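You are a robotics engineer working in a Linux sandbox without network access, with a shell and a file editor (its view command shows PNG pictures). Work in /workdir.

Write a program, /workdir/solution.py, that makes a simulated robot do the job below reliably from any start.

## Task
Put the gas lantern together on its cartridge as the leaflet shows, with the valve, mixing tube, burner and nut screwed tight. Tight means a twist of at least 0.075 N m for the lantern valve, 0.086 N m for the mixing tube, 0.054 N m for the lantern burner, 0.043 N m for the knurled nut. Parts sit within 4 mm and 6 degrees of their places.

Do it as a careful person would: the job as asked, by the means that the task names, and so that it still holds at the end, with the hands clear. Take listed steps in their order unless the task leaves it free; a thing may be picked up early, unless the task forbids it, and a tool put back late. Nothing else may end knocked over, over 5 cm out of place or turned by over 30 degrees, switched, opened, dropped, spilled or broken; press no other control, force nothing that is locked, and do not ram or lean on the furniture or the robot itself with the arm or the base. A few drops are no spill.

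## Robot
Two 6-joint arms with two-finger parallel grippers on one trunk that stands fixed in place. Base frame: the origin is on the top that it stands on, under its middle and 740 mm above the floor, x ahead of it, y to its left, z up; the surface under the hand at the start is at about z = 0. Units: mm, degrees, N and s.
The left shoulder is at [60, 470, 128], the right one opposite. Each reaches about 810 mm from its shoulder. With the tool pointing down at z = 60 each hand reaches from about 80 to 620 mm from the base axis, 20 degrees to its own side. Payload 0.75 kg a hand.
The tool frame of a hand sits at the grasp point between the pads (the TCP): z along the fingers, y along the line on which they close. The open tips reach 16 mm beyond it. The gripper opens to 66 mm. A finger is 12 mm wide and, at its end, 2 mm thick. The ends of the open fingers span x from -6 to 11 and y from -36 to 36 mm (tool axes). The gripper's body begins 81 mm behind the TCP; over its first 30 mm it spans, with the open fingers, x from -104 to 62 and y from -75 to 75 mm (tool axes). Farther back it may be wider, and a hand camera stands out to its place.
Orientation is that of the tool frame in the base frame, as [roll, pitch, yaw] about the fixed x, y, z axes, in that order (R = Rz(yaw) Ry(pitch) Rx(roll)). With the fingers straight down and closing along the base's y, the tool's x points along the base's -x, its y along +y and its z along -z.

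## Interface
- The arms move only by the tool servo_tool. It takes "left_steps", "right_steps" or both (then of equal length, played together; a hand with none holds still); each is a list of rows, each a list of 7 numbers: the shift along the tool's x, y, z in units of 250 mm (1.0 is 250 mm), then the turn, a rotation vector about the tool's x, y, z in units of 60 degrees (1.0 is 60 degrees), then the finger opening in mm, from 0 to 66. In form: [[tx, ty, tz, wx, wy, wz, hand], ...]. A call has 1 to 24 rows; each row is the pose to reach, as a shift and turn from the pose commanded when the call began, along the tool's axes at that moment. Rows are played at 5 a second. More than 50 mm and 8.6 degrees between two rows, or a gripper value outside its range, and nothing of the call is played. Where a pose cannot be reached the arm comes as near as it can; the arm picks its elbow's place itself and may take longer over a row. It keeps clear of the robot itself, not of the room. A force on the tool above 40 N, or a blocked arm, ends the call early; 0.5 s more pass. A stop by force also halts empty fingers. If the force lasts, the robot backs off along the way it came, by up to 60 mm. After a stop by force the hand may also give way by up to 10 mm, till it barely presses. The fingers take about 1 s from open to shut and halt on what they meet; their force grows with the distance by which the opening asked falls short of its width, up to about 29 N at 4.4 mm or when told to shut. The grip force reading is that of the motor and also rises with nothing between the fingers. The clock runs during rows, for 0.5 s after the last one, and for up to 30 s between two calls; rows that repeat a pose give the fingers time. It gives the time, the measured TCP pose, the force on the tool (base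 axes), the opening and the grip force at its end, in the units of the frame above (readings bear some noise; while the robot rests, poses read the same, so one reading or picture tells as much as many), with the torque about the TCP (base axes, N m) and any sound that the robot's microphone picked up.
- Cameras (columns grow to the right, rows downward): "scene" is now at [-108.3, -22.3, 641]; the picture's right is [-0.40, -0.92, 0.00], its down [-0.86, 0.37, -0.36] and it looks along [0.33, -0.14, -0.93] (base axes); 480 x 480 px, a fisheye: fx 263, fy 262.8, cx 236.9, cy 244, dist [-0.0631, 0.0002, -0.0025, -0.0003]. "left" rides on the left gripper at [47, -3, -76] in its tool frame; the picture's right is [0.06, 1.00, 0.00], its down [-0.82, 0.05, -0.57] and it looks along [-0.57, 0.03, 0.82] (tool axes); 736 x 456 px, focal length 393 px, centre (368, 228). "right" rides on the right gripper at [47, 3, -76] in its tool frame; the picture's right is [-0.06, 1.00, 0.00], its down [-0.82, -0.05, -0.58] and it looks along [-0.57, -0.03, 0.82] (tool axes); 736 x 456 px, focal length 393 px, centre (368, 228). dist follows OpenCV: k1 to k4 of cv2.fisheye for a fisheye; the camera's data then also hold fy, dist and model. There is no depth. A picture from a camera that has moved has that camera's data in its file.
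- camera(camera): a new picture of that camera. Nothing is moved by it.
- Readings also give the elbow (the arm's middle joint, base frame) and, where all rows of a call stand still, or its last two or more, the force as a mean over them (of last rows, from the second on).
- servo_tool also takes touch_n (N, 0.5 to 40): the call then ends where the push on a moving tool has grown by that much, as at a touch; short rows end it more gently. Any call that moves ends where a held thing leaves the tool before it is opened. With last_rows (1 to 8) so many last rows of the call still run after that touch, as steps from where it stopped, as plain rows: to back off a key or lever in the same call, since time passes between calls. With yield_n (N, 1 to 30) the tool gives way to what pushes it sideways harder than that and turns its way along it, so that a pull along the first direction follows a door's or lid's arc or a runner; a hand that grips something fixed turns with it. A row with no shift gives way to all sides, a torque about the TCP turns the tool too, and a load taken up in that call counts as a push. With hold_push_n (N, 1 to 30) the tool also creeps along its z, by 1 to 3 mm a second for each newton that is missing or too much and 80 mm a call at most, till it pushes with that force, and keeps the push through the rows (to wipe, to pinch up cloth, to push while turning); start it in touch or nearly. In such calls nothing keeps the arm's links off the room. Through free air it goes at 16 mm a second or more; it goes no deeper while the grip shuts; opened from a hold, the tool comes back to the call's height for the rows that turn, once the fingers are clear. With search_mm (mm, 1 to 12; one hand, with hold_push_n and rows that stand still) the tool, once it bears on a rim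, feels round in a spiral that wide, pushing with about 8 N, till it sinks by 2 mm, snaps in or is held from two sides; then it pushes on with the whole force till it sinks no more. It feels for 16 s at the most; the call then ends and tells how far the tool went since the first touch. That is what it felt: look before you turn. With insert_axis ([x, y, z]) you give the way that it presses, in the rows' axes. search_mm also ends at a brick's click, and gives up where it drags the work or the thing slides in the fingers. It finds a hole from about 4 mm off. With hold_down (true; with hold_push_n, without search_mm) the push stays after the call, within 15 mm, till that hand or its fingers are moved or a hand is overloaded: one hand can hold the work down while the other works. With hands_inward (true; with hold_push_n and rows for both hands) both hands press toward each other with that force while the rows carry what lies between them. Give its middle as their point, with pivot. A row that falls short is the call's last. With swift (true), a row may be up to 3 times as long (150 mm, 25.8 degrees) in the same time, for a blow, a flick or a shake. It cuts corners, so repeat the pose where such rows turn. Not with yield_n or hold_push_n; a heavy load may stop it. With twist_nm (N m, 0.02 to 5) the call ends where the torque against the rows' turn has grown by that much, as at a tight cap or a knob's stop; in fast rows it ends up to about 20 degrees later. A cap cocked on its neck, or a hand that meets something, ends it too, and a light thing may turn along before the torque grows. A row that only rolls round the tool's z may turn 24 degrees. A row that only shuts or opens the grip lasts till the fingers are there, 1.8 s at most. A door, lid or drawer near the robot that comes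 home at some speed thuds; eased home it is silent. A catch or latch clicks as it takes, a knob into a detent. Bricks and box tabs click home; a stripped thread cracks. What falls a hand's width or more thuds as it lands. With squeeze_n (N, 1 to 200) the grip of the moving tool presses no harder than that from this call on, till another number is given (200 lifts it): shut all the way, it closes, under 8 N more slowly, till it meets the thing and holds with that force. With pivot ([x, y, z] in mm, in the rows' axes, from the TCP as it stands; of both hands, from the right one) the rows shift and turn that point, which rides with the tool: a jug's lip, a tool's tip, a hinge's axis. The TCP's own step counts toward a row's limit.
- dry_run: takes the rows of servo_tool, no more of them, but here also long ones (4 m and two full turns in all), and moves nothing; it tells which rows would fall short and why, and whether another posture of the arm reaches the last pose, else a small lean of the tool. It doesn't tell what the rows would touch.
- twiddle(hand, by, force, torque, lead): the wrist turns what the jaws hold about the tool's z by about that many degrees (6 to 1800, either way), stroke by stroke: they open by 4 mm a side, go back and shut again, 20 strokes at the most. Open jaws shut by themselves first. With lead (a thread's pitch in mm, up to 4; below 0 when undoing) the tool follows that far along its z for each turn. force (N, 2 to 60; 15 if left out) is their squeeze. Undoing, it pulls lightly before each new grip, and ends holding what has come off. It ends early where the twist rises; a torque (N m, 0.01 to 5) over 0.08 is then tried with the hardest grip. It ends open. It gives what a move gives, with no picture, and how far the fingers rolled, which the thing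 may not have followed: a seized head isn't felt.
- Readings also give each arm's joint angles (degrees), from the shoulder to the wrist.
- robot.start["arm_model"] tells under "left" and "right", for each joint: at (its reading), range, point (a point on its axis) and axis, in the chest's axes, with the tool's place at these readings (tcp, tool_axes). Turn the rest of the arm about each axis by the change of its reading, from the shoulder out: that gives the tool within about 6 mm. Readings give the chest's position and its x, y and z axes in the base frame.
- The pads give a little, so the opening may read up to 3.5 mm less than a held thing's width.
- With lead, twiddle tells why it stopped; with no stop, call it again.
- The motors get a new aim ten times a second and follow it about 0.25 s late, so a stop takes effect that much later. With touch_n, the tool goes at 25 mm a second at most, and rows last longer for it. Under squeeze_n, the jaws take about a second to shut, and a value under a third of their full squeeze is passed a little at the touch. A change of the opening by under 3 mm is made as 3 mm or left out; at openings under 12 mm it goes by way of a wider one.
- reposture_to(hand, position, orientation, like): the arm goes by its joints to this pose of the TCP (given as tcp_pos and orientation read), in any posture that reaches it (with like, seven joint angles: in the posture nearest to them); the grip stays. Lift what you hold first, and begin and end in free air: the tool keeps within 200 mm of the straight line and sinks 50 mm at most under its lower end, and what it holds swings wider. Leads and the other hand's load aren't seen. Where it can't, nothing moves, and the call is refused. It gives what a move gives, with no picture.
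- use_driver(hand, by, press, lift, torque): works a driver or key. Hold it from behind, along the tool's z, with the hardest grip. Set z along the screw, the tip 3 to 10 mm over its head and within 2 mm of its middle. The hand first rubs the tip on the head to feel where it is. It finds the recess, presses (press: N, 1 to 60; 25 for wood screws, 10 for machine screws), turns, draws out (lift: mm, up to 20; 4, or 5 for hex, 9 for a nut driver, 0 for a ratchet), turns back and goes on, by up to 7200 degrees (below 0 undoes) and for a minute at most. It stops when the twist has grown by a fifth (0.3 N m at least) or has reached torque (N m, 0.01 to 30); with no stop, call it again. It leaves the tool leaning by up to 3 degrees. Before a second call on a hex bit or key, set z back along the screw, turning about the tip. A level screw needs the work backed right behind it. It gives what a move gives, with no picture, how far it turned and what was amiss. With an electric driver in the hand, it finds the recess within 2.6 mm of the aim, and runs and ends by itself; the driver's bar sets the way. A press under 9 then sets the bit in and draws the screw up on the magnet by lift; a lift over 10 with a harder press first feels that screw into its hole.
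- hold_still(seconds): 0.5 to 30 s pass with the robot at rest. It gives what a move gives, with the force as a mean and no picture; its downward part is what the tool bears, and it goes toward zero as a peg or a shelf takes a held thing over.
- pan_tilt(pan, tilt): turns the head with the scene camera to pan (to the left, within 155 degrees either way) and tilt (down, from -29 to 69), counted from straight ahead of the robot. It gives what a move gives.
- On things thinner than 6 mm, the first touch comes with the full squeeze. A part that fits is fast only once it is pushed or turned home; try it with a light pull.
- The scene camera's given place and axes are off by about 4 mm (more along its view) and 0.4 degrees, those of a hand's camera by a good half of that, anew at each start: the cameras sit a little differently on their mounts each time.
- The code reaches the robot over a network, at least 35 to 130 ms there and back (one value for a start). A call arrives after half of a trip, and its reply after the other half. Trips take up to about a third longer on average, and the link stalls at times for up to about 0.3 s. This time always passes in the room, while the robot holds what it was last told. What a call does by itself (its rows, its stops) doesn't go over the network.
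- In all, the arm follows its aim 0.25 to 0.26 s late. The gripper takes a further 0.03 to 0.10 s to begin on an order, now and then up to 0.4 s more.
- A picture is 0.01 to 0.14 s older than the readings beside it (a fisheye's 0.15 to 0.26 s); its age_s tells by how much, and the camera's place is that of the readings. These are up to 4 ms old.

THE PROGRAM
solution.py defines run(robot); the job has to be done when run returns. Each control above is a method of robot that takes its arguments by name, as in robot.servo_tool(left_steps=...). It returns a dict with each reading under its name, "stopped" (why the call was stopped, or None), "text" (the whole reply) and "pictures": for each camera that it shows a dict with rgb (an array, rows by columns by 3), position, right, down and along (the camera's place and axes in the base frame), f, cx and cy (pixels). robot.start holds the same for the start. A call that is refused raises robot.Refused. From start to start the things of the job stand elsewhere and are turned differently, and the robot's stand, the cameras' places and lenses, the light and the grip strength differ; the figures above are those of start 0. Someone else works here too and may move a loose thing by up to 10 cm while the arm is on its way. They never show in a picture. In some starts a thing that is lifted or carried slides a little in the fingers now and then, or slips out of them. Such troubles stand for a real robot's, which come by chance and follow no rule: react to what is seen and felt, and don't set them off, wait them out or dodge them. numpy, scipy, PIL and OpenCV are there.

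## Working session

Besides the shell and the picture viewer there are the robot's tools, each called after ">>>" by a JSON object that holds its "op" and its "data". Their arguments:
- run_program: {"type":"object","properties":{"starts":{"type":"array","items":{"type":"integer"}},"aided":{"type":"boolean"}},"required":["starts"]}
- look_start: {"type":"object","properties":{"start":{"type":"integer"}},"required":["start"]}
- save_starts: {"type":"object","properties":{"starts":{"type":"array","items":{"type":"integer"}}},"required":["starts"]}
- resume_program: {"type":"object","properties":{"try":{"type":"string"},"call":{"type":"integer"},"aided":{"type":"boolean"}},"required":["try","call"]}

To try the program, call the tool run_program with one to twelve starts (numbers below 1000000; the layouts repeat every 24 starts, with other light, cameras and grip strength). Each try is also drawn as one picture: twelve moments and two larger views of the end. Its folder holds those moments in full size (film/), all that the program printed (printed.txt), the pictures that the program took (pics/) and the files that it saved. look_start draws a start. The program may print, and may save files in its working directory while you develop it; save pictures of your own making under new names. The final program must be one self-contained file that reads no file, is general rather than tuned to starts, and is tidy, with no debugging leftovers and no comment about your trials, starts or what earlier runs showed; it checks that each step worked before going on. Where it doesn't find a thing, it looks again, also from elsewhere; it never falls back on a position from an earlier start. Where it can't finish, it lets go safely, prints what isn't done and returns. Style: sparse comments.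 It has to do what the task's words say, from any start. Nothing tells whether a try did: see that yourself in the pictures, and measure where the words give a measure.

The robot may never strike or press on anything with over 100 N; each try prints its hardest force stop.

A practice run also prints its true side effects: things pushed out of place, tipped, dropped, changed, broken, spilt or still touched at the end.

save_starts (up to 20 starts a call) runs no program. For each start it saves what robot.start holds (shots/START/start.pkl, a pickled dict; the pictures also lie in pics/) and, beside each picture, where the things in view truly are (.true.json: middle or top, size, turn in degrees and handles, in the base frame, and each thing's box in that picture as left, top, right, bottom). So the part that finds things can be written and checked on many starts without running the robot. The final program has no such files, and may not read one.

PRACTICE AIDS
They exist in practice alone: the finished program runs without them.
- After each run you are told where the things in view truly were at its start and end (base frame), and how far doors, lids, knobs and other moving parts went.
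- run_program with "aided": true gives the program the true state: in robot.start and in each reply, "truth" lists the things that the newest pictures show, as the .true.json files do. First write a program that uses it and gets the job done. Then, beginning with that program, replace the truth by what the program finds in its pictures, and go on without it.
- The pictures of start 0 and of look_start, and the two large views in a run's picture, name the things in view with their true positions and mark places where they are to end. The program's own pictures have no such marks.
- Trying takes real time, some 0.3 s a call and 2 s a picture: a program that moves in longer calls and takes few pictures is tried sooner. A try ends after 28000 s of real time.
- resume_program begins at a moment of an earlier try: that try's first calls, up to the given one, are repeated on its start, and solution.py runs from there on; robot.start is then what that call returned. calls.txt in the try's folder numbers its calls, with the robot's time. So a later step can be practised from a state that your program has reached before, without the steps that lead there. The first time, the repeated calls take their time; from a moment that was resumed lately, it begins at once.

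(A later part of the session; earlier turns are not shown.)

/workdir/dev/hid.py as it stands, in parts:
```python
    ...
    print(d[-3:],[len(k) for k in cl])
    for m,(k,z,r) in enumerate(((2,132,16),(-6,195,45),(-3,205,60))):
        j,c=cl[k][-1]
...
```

View /workdir/dev/hid.png

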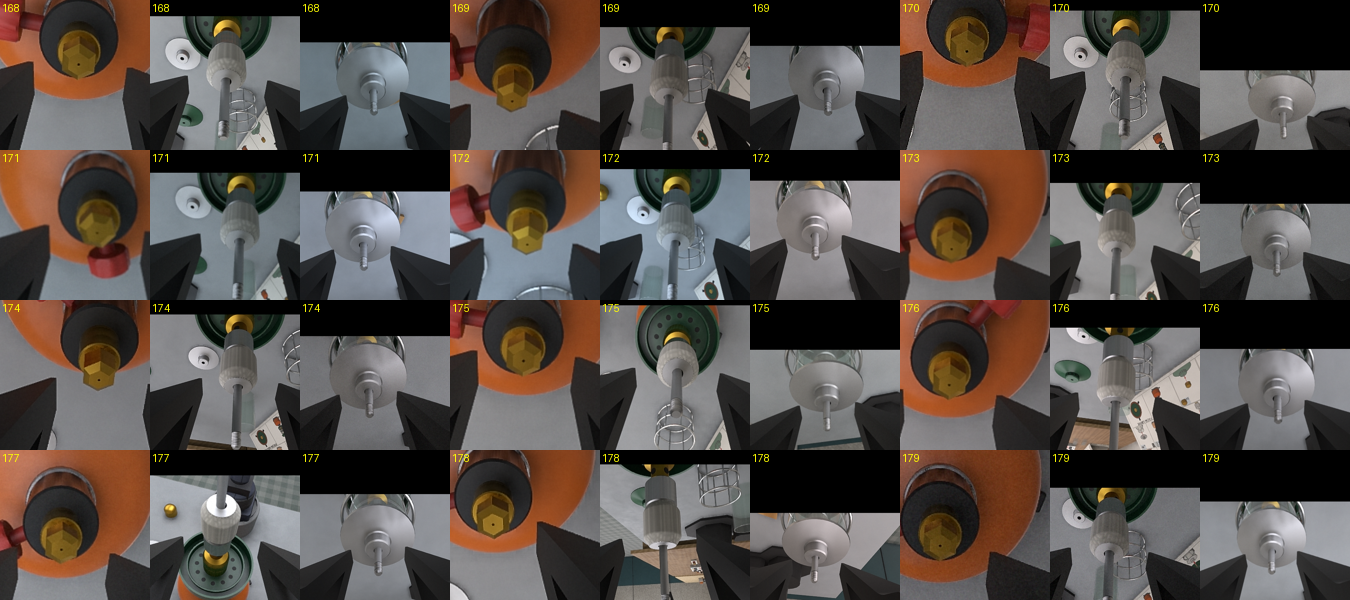

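>>> {"op": "run_program", "data": {"starts": [180,181,182,183,184,185,186,187,188,189,190,191]}}

```text
start 180: the program ran to its end; ended at 1614 s after 794 calls; force stops 0; side effects: none; picture: runs/068_start180/film.png
truly, at the start (base frame, mm): globe seat middle [64.0, 313.0, 8.0], turned -110.0 degrees; mesh mantle middle [117.0, 213.0, 15.0], turned -108.0 degrees; wire guard middle [310.0, -75.0, 36.0], turned -78.0 degrees; glass globe middle [239.0, -301.0, 50.0], turned -96.0 degrees; heat shield middle [64.0, -165.0, 7.0], turned -57.0 degrees; lantern hood middle [51.0, -314.0, 13.0], turned -69.0 degrees; lantern valve middle [26.0, 165.0, 22.0], turned -68.0 degrees; mixing tube middle [360.0, 56.0, 28.0], turned -108.0 degrees; lantern burner middle [231.0, 284.0, 47.0], turned -77.0 degrees; knurled nut middle [38.0, -66.0, 10.0], turned -90.0 degrees; gas cartridge middle [178.0, 0.0, 48.0], turned -90.0 degrees; jet holder middle [211.0, 154.0, 6.0], turned -123.0 degrees; lantern leaflet middle [415.0, -395.0, 133.0], turned -90.0 degrees
truly, at the end (base frame, mm): globe seat middle [170.0, 5.0, 124.0], turned -68.0 degrees; wire guard middle [169.0, 6.0, 155.0], turned -77.0 degrees; glass globe middle [170.0, 5.0, 169.0], turned -63.0 degrees; lantern hood middle [170.0, 5.0, 237.0], turned 141.0 degrees; mixing tube middle [170.0, 6.0, 147.0], turned -168.0 degrees; knurled nut middle [170.0, 6.0, 259.0], turned -136.0 degrees; lantern leaflet middle [415.0, -395.0, 133.0], turned -90.0 degrees; jet holder middle [210.0, 154.0, 6.0], turned -123.0 degrees
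mantle: it slid in the fingers
The lantern is put together.

start 181: the program ran to its end; ended at 1631 s after 803 calls; force stops 0; side effects: none; picture: runs/068_start181/film.png
truly, at the start (base frame, mm): globe seat middle [82.0, 278.0, 8.0], turned -113.0 degrees; mesh mantle middle [202.0, 260.0, 15.0], turned -98.0 degrees; wire guard middle [277.0, -134.0, 36.0], turned -80.0 degrees; glass globe middle [286.0, -294.0, 50.0], turned -103.0 degrees; heat shield middle [137.0, -148.0, 7.0], turned -112.0 degrees; lantern hood middle [102.0, -282.0, 13.0], turned -87.0 degrees; lantern valve middle [56.0, 144.0, 22.0], turned -94.0 degrees; mixing tube middle [293.0, 97.0, 28.0], turned -65.0 degrees; lantern burner middle [334.0, 169.0, 47.0], turned -58.0 degrees; knurled nut middle [42.0, -105.0, 10.0], turned -115.0 degrees; lantern leaflet middle [480.0, -242.0, 133.0], turned -82.0 degrees; jet holder middle [230.0, 160.0, 6.0], turned -106.0 degrees; gas cartridge middle [178.0, 0.0, 48.0], turned -90.0 degrees
truly, at the end (base frame, mm): globe seat middle [171.0, 5.0, 124.0], turned -115.0 degrees; wire guard middle [172.0, 5.0, 155.0], turned -81.0 degrees; glass globe middle [171.0, 6.0, 169.0], turned -68.0 degrees; lantern hood middle [171.0, 5.0, 237.0], turned -151.0 degrees; mixing tube middle [172.0, 4.0, 147.0], turned -80.0 degrees; knurled nut middle [172.0, 4.0, 259.0], turned -115.0 degrees; lantern leaflet middle [480.0, -242.0, 133.0], turned -82.0 degrees; jet holder middle [230.0, 160.0, 6.0], turned -106.0 degrees
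The lantern is put together.

start 182: the program ran to its end; ended at 1515 s after 740 calls; force stops 0; side effects: none; picture: runs/068_start182/film.png
truly, at the start (base frame, mm): globe seat middle [55.0, 310.0, 8.0], turned -103.0 degrees; mesh mantle middle [124.0, 187.0, 15.0], turned -69.0 degrees; wire guard middle [268.0, -148.0, 36.0], turned -93.0 degrees; glass globe middle [262.0, -295.0, 50.0], turned -70.0 degrees; heat shield middle [150.0, -218.0, 7.0], turned -84.0 degrees; lantern hood middle [30.0, -283.0, 13.0], turned -65.0 degrees; lantern valve middle [64.0, 96.0, 22.0], turned -58.0 degrees; mixing tube middle [184.0, 232.0, 28.0], turned -100.0 degrees; lantern burner middle [400.0, 136.0, 47.0], turned -107.0 degrees; knurled nut middle [40.0, -143.0, 10.0], turned -86.0 degrees; lantern leaflet middle [462.0, -217.0, 133.0], turned -97.0 degrees; gas cartridge middle [178.0, 0.0, 48.0], turned -90.0 degrees; jet holder middle [215.0, 132.0, 6.0], turned -57.0 degrees
truly, at the end (base frame, mm): globe seat middle [172.0, -3.0, 124.0], turned -88.0 degrees; mesh mantle middle [172.0, -2.0, 199.0], turned -64.0 degrees; wire guard middle [171.0, -2.0, 155.0], turned -72.0 degrees; glass globe middle [171.0, -3.0, 169.0], turned -37.0 degrees; heat shield middle [172.0, -2.0, 226.0], turned -81.0 degrees; lantern hood middle [172.0, -2.0, 237.0], turned -29.0 degrees; mixing tube middle [172.0, -3.0, 147.0], turned -147.0 degrees; lantern burner middle [172.0, -3.0, 212.0], turned -153.0 degrees; knurled nut middle [172.0, -3.0, 259.0], turned -109.0 degrees; lantern leaflet middle [462.0, -217.0, 133.0], turned -97.0 degrees; jet holder middle [215.0, 132.0, 6.0], turned -57.0 degrees
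The lantern is put together.

start 183: the program ran to its end; ended at 1519 s after 714 calls; force stops 0; side effects: none; picture: runs/068_start183/film.png
truly, at the start (base frame, mm): globe seat middle [16.0, 174.0, 8.0], turned -92.0 degrees; mesh mantle middle [278.0, 282.0, 15.0], turned -77.0 degrees; wire guard middle [265.0, -148.0, 36.0], turned -94.0 degrees; glass globe middle [247.0, -299.0, 50.0], turned -87.0 degrees; heat shield middle [167.0, -145.0, 7.0], turned -81.0 degrees; lantern hood middle [68.0, -281.0, 13.0], turned -77.0 degrees; lantern valve middle [30.0, 84.0, 22.0], turned -84.0 degrees; mixing tube middle [379.0, 48.0, 28.0], turned -58.0 degrees; lantern burner middle [229.0, 271.0, 47.0], turned -109.0 degrees; knurled nut middle [75.0, -56.0, 10.0], turned -109.0 degrees; jet holder middle [250.0, 120.0, 6.0], turned -94.0 degrees; lantern leaflet middle [477.0, -209.0, 133.0], turned -99.0 degrees; gas cartridge middle [178.0, 0.0, 48.0], turned -90.0 degrees
truly, at the end (base frame, mm): globe seat middle [186.0, 14.0, 124.0], turned -78.0 degrees; wire guard middle [187.0, 15.0, 155.0], turned -71.0 degrees; glass globe middle [187.0, 15.0, 169.0], turned -54.0 degrees; lantern hood middle [186.0, 15.0, 237.0], turned -150.0 degrees; mixing tube middle [186.0, 14.0, 147.0], turned 32.0 degrees; knurled nut middle [186.0, 14.0, 259.0], turned -155.0 degrees; lantern leaflet middle [477.0, -209.0, 133.0], turned -99.0 degrees; jet holder middle [250.0, 120.0, 6.0], turned -94.0 degrees
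valve: it is not where it was
burner: it is not where it was
The lantern is put together.

start 184: the program ran to its end; ended at 1660 s after 802 calls; force stops 0; side effects: none; picture: runs/068_start184/film.png
truly, at the start (base frame, mm): globe seat middle [42.0, 296.0, 8.0], turned -79.0 degrees; mesh mantle middle [142.0, 194.0, 15.0], turned -94.0 degrees; wire guard middle [244.0, -143.0, 36.0], turned -111.0 degrees; glass globe middle [288.0, -281.0, 50.0], turned -80.0 degrees; heat shield middle [133.0, -195.0, 7.0], turned -79.0 degrees; lantern hood middle [155.0, -332.0, 13.0], turned -79.0 degrees; lantern valve middle [42.0, 183.0, 22.0], turned -71.0 degrees; mixing tube middle [243.0, 196.0, 28.0], turned -52.0 degrees; lantern burner middle [379.0, 181.0, 47.0], turned -72.0 degrees; knurled nut middle [54.0, -151.0, 10.0], turned -77.0 degrees; lantern leaflet middle [489.0, -280.0, 133.0], turned -92.0 degrees; jet holder middle [219.0, 112.0, 6.0], turned -72.0 degrees; gas cartridge middle [178.0, 0.0, 48.0], turned -90.0 degrees
truly, at the end (base frame, mm): globe seat middle [165.0, -2.0, 124.0], turned -70.0 degrees; mesh mantle middle [166.0, -3.0, 199.0], turned -96.0 degrees; wire guard middle [166.0, -1.0, 155.0], turned -95.0 degrees; glass globe middle [165.0, -2.0, 169.0], turned -51.0 degrees; heat shield middle [165.0, -2.0, 226.0], turned -80.0 degrees; lantern hood middle [165.0, -3.0, 237.0], turned 60.0 degrees; mixing tube middle [165.0, -3.0, 147.0], turned -94.0 degrees; lantern burner middle [165.0, -3.0, 212.0], turned -120.0 degrees; knurled nut middle [165.0, -3.0, 259.0], turned -95.0 degrees; lantern leaflet middle [489.0, -280.0, 133.0], turned -92.0 degrees; jet holder middle [218.0, 113.0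, 6.0], turned -72.0 degrees
jet: it does not go on
globe: it is not where it was
The lantern is put together.

start 185: the program ran to its end; ended at 1464 s after 699 calls; force stops 0; side effects: none; picture: runs/068_start185/film.png
truly, at the start (base frame, mm): globe seat middle [49.0, 281.0, 8.0], turned -78.0 degrees; mesh mantle middle [291.0, 252.0, 15.0], turned -70.0 degrees; wire guard middle [231.0, -160.0, 36.0], turned -91.0 degrees; glass globe middle [303.0, -271.0, 50.0], turned -100.0 degrees; heat shield middle [70.0, -179.0, 7.0], turned -86.0 degrees; lantern hood middle [132.0, -304.0, 13.0], turned -79.0 degrees; lantern valve middle [24.0, 95.0, 22.0], turned -97.0 degrees; mixing tube middle [282.0, 70.0, 28.0], turned -126.0 degrees; lantern burner middle [218.0, 270.0, 47.0], turned -81.0 degrees; knurled nut middle [71.0, -94.0, 10.0], turned -117.0 degrees; gas cartridge middle [178.0, 0.0, 48.0], turned -90.0 degrees; jet holder middle [152.0, 134.0, 6.0], turned -90.0 degrees; lantern leaflet middle [490.0, -314.0, 133.0], turned -87.0 degrees
truly, at the end (base frame, mm): globe seat middle [168.0, 9.0, 124.0], turned -64.0 degrees; wire guard middle [168.0, 8.0, 155.0], turned -67.0 degrees; glass globe middle [168.0, 9.0, 169.0], turned -63.0 degrees; lantern hood middle [168.0, 9.0, 237.0], turned 22.0 degrees; knurled nut middle [168.0, 9.0, 259.0], turned -143.0 degrees; lantern leaflet middle [490.0, -314.0, 133.0], turned -87.0 degrees; jet holder middle [152.0, 135.0, 6.0], turned -90.0 degrees
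The lantern is put together.

start 186: the program ran to its end; ended at 1560 s after 716 calls; force stops 0; side effects: none; picture: runs/068_start186/film.png
truly, at the start (base frame, mm): globe seat middle [32.0, 288.0, 8.0], turned -77.0 degrees; mesh mantle middle [127.0, 224.0, 15.0], turned -57.0 degrees; wire guard middle [256.0, -147.0, 36.0], turned -109.0 degrees; glass globe middle [262.0, -278.0, 50.0], turned -75.0 degrees; heat shield middle [74.0, -152.0, 7.0], turned -81.0 degrees; lantern hood middle [145.0, -310.0, 13.0], turned -88.0 degrees; lantern valve middle [9.0, 171.0, 22.0], turned -78.0 degrees; mixing tube middle [284.0, 213.0, 28.0], turned -103.0 degrees; lantern burner middle [213.0, 227.0, 47.0], turned -108.0 degrees; knurled nut middle [3.0, -179.0, 10.0], turned -109.0 degrees; gas cartridge middle [178.0, 0.0, 48.0], turned -90.0 degrees; lantern leaflet middle [434.0, -310.0, 133.0], turned -86.0 degrees; jet holder middle [46.0, 87.0, 6.0], turned -91.0 degrees
truly, at the end (base frame, mm): globe seat middle [174.0, 5.0, 124.0], turned -69.0 degrees; wire guard middle [175.0, 5.0, 155.0], turned -71.0 degrees; glass globe middle [174.0, 4.0, 169.0], turned -42.0 degrees; lantern hood middle [174.0, 5.0, 237.0], turned 16.0 degrees; mixing tube middle [174.0, 5.0, 147.0], turned -148.0 degrees; knurled nut middle [174.0, 5.0, 259.0], turned -151.0 degrees; lantern leaflet middle [434.0, -310.0, 133.0], turned -86.0 degrees
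guard: the lantern is not where it was
The lantern is put together.

start 187: the program ran to its end; ended at 1650 s after 777 calls; force stops 0; side effects: none; picture: runs/068_start187/film.png
truly, at the start (base frame, mm): globe seat middle [28.0, 255.0, 8.0], turned -110.0 degrees; mesh mantle middle [183.0, 262.0, 15.0], turned -100.0 degrees; wire guard middle [265.0, -127.0, 36.0], turned -97.0 degrees; glass globe middle [230.0, -293.0, 50.0], turned -60.0 degrees; heat shield middle [128.0, -184.0, 7.0], turned -99.0 degrees; lantern hood middle [21.0, -301.0, 13.0], turned -72.0 degrees; lantern valve middle [-24.0, 129.0, 22.0], turned -96.0 degrees; mixing tube middle [250.0, 170.0, 28.0], turned -63.0 degrees; lantern burner middle [324.0, 242.0, 47.0], turned -78.0 degrees; knurled nut middle [56.0, -210.0, 10.0], turned -95.0 degrees; lantern leaflet middle [462.0, -353.0, 133.0], turned -96.0 degrees; gas cartridge middle [178.0, 0.0, 48.0], turned -90.0 degrees; jet holder middle [188.0, 166.0, 6.0], turned -83.0 degrees
truly, at the end (base frame, mm): globe seat middle [170.0, 2.0, 124.0], turned -97.0 degrees; wire guard middle [170.0, 2.0, 155.0], turned -77.0 degrees; glass globe middle [171.0, 3.0, 169.0], turned -30.0 degrees; lantern hood middle [170.0, 3.0, 237.0], turned 156.0 degrees; knurled nut middle [170.0, 2.0, 259.0], turned -128.0 degrees; lantern leaflet middle [462.0, -353.0, 133.0], turned -96.0 degrees; jet holder middle [188.0, 168.0, 6.0], turned -83.0 degrees
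The lantern is put together.

start 188: the program ran to its end; ended at 1433 s after 704 calls; force stops 0; side effects: none; picture: runs/068_start188/film.png
truly, at the start (base frame, mm): globe seat middle [31.0, 298.0, 8.0], turned -124.0 degrees; mesh mantle middle [170.0, 277.0, 15.0], turned -106.0 degrees; wire guard middle [298.0, -154.0, 36.0], turned -114.0 degrees; glass globe middle [288.0, -286.0, 50.0], turned -74.0 degrees; heat shield middle [168.0, -125.0, 7.0], turned -92.0 degrees; lantern hood middle [129.0, -284.0, 13.0], turned -102.0 degrees; lantern valve middle [85.0, 188.0, 22.0], turned -84.0 degrees; mixing tube middle [328.0, 130.0, 28.0], turned -63.0 degrees; lantern burner middle [219.0, 258.0, 47.0], turned -67.0 degrees; knurled nut middle [75.0, -128.0, 10.0], turned -86.0 degrees; lantern leaflet middle [496.0, -314.0, 133.0], turned -85.0 degrees; gas cartridge middle [178.0, 0.0, 48.0], turned -90.0 degrees; jet holder middle [167.0, 133.0, 6.0], turned -125.0 degrees
truly, at the end (base frame, mm): globe seat middle [174.0, 0.0, 124.0], turned -123.0 degrees; wire guard middle [175.0, 0.0, 155.0], turned -130.0 degrees; glass globe middle [174.0, -1.0, 169.0], turned -41.0 degrees; lantern hood middle [174.0, 0.0, 237.0], turned -59.0 degrees; mixing tube middle [175.0, 0.0, 147.0], turned -114.0 degrees; knurled nut middle [175.0, 0.0, 259.0], turned -116.0 degrees; lantern leaflet middle [496.0, -314.0, 133.0], turned -85.0 degrees; jet holder middle [167.0, 134.0, 6.0], turned -125.0 degrees
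The lantern is put together.

start 189: the program ran to its end; ended at 1555 s after 760 calls; force stops 0; side effects: none; picture: runs/068_start189/film.png
truly, at the start (base frame, mm): globe seat middle [80.0, 293.0, 8.0], turned -64.0 degrees; mesh mantle middle [295.0, 290.0, 15.0], turned -59.0 degrees; wire guard middle [263.0, -170.0, 36.0], turned -87.0 degrees; glass globe middle [281.0, -306.0, 50.0], turned -86.0 degrees; heat shield middle [175.0, -139.0, 7.0], turned -90.0 degrees; lantern hood middle [55.0, -270.0, 13.0], turned -95.0 degrees; lantern valve middle [55.0, 177.0, 22.0], turned -71.0 degrees; mixing tube middle [281.0, 71.0, 28.0], turned -99.0 degrees; lantern burner middle [383.0, 183.0, 47.0], turned -107.0 degrees; knurled nut middle [149.0, -241.0, 10.0], turned -85.0 degrees; lantern leaflet middle [447.0, -197.0, 133.0], turned -84.0 degrees; gas cartridge middle [178.0, 0.0, 48.0], turned -90.0 degrees; jet holder middle [128.0, 188.0, 6.0], turned -99.0 degrees
truly, at the end (base frame, mm): globe seat middle [173.0, 3.0, 124.0], turned -84.0 degrees; wire guard middle [174.0, 3.0, 155.0], turned -95.0 degrees; glass globe middle [173.0, 4.0, 169.0], turned -51.0 degrees; lantern hood middle [173.0, 4.0, 237.0], turned -68.0 degrees; knurled nut middle [173.0, 4.0, 259.0], turned -85.0 degrees; lantern leaflet middle [447.0, -197.0, 133.0], turned -84.0 degrees; jet holder middle [128.0, 190.0, 6.0], turned -99.0 degrees
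tube: it is not where it was
The lantern is put together.

start 190: the program ran to its end; ended at 1676 s after 822 calls; force stops 0; side effects: none; picture: runs/068_start190/film.png
truly, at the start (base frame, mm): globe seat middle [6.0, 296.0, 8.0], turned -78.0 degrees; mesh mantle middle [108.0, 318.0, 15.0], turned -121.0 degrees; wire guard middle [248.0, -131.0, 36.0], turned -102.0 degrees; glass globe middle [275.0, -296.0, 50.0], turned -113.0 degrees; heat shield middle [127.0, -142.0, 7.0], turned -112.0 degrees; lantern hood middle [47.0, -270.0, 13.0], turned -92.0 degrees; lantern valve middle [45.0, 188.0, 22.0], turned -115.0 degrees; mixing tube middle [354.0, 58.0, 28.0], turned -96.0 degrees; lantern burner middle [195.0, 329.0, 47.0], turned -68.0 degrees; knurled nut middle [156.0, -259.0, 10.0], turned -110.0 degrees; jet holder middle [241.0, 142.0, 6.0], turned -79.0 degrees; lantern leaflet middle [467.0, -205.0, 133.0], turned -85.0 degrees; gas cartridge middle [178.0, 0.0, 48.0], turned -90.0 degrees
truly, at the end (base frame, mm): globe seat middle [169.0, 7.0, 124.0], turned -63.0 degrees; wire guard middle [168.0, 8.0, 155.0], turned -78.0 degrees; glass globe middle [169.0, 7.0, 169.0], turned -75.0 degrees; lantern hood middle [170.0, 6.0, 237.0], turned -64.0 degrees; knurled nut middle [170.0, 6.0, 259.0], turned -115.0 degrees; lantern leaflet middle [467.0, -205.0, 133.0], turned -85.0 degrees; jet holder middle [240.0, 143.0, 6.0], turned -79.0 degrees
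jet: it does not go on
The lantern is put together.

start 191: the program ran to its end; ended at 1460 s after 721 calls; force stops 0; side effects: none; picture: runs/068_start191/film.png
truly, at the start (base frame, mm): globe seat middle [93.0, 308.0, 8.0], turned -83.0 degrees; mesh mantle middle [198.0, 297.0, 15.0], turned -112.0 degrees; wire guard middle [295.0, -164.0, 36.0], turned -83.0 degrees; glass globe middle [305.0, -280.0, 50.0], turned -52.0 degrees; heat shield middle [177.0, -197.0, 7.0], turned -75.0 degrees; lantern hood middle [17.0, -282.0, 13.0], turned -122.0 degrees; lantern valve middle [41.0, 172.0, 22.0], turned -108.0 degrees; mixing tube middle [345.0, 44.0, 28.0], turned -121.0 degrees; lantern burner middle [329.0, 167.0, 47.0], turned -107.0 degrees; knurled nut middle [5.0, -134.0, 10.0], turned -81.0 degrees; lantern leaflet middle [483.0, -351.0, 133.0], turned -93.0 degrees; gas cartridge middle [178.0, 0.0, 48.0], turned -90.0 degrees; jet holder middle [178.0, 209.0, 6.0], turned -81.0 degrees
truly, at the end (base frame, mm): globe seat middle [170.0, 2.0, 124.0], turned -72.0 degrees; wire guard middle [171.0, 2.0, 155.0], turned -95.0 degrees; glass globe middle [171.0, 2.0, 169.0], turned -13.0 degrees; lantern hood middle [171.0, 2.0, 237.0], turned 152.0 degrees; mixing tube middle [170.0, 2.0, 147.0], turned -165.0 degrees; knurled nut middle [170.0, 2.0, 259.0], turned -118.0 degrees; lantern leaflet middle [483.0, -351.0, 133.0], turned -93.0 degrees; jet holder middle [178.0, 211.0, 6.0], turned -81.0 degrees
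The lantern is put together.
```

```bash
cd /workdir; python3 dev/hid.py 068 "[(170,5),(172,4),(172,-3),(186,14),(165,-3),(168,9),(174,5),(170,2),(174,0),(173,4),(170,6),(170,2)]"
```

```text
180 [8, 8, 5, 5, 12, 8, 7, 4, 5, 3, 3, 13]
181 [8, 8, 4, 5, 9, 7, 4, 4, 7, 6, 3, 12]
182 [8, 7, 4, 9, 9, 4, 5, 4, 3, 12]
183 [8, 9, 4, 4, 8, 7, 4, 5, 5, 3, 3, 13]
184 [8, 7, 19, 8, 9, 4, 5, 3, 3, 11]
185 [8, 7, 4, 5, 9, 7, 4, 5, 5, 3, 3, 12]
186 [8, 7, 4, 5, 7, 7, 4, 7, 5, 6, 3, 12]
187 [8, 8, 4, 5, 8, 9, 4, 5, 5, 3, 3, 12]
188 [8, 7, 4, 5, 7, 8, 4, 5, 5, 3, 3, 12]
189 [8, 7, 4, 5, 9, 7, 4, 5, 5, 3, 3, 12]
190 [8, 7, 14, 3, 5, 9, 13, 4, 5, 5, 3, 3, 12]
191 [8, 7, 3, 7, 9, 4, 4, 5, 3, 3, 12]
```

View /workdir/dev/hid.png

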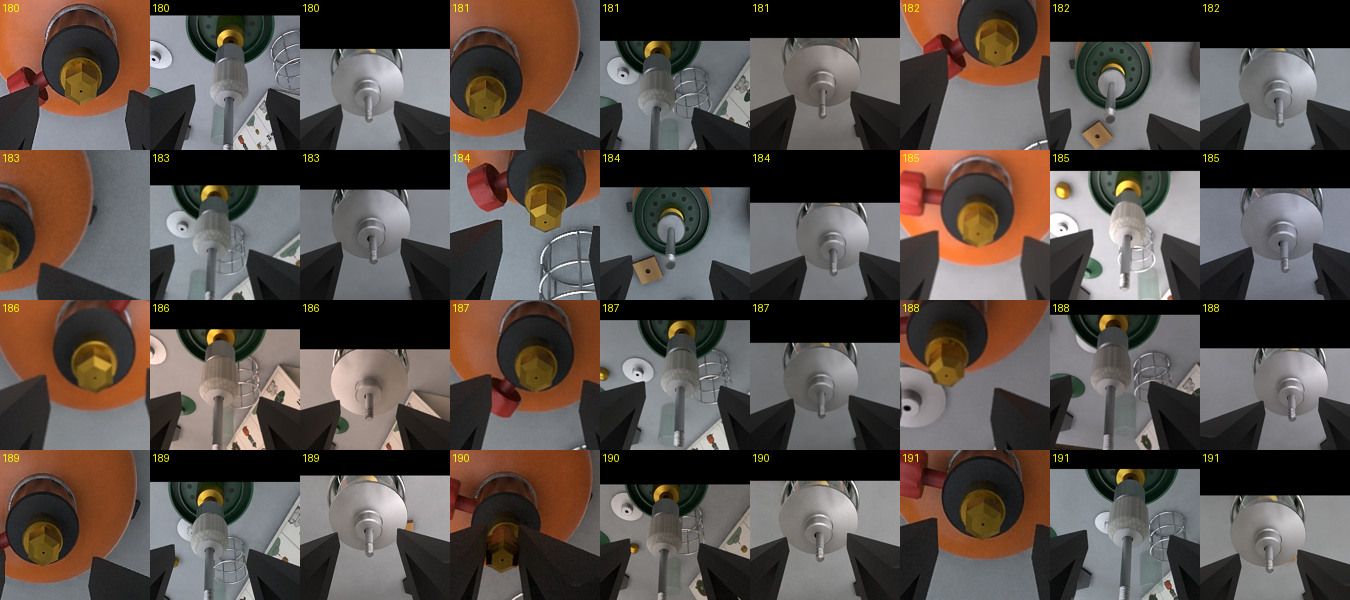

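View /workdir/runs/068_start183/film.png

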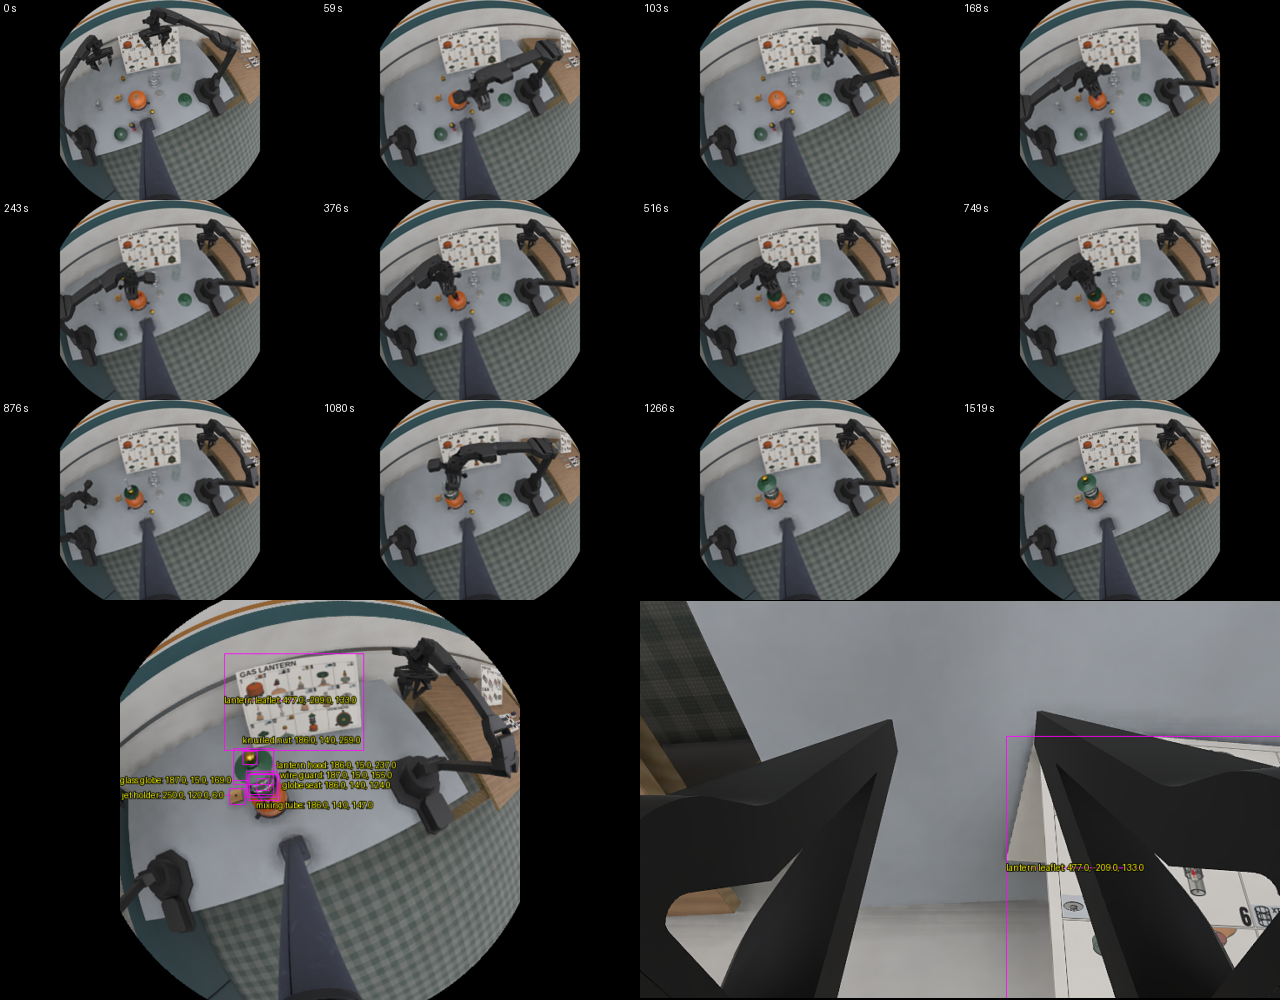

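```bash
cd /workdir; cmp solution.py runs/068_start190/solution.py && cmp solution.py dev/final_067.py && echo same
sed 's/((2,132,16),(-6,195,45),(-3,205,60))/((3 if d.endswith("190") else 2,132,22),(-2,235,60),(-1,250,50))/' dev/hid.py > dev/hid2.py
python3 dev/hid2.py 068 "[(170,5),(172,4),(172,-3),(186,14),(165,-3),(168,9),(174,5),(170,2),(174,0),(173,4),(170,6),(170,2)]" >/dev/null
grep -h "" runs/06[78]_start*/printed.txt | sort | uniq -c; grep -n "open(\|import " solution.py
```

```text
same
     24 The lantern is put together.
      1 burner: it does not go on
      1 burner: it is not where it was
      1 globe: it is not where it was
      1 guard: the lantern is not where it was
      2 jet: it does not go on
      1 mantle: it slid in the fingers
      1 mantle: stopped in row 8 (left hand): the held thing left the tool; the commanded pose is now the measured one
      1 shield: it is not where it was
      1 tube: it is not where it was
      1 valve: it is not where it was
      1 valve: stopped in row 6 (right hand): the held thing left the tool; the commanded pose is now the measured one
7:from contextlib import suppress
8:from itertools import product
10:import cv2
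11:import numpy as np
```

View /workdir/dev/hid.png

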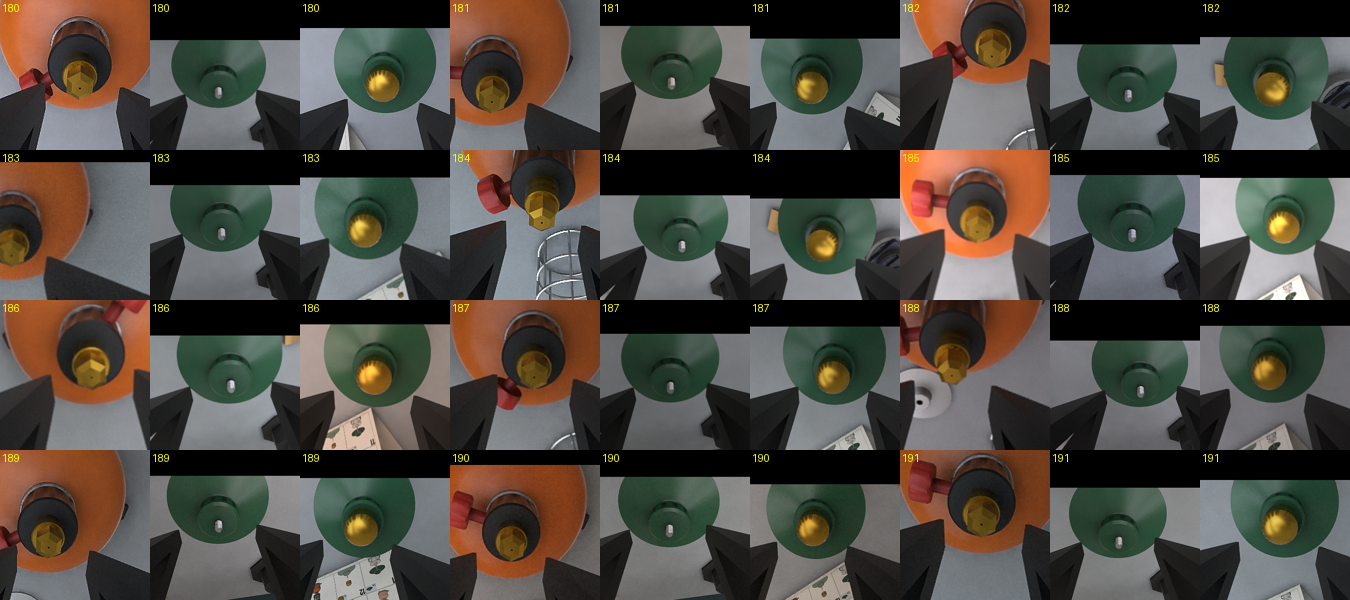

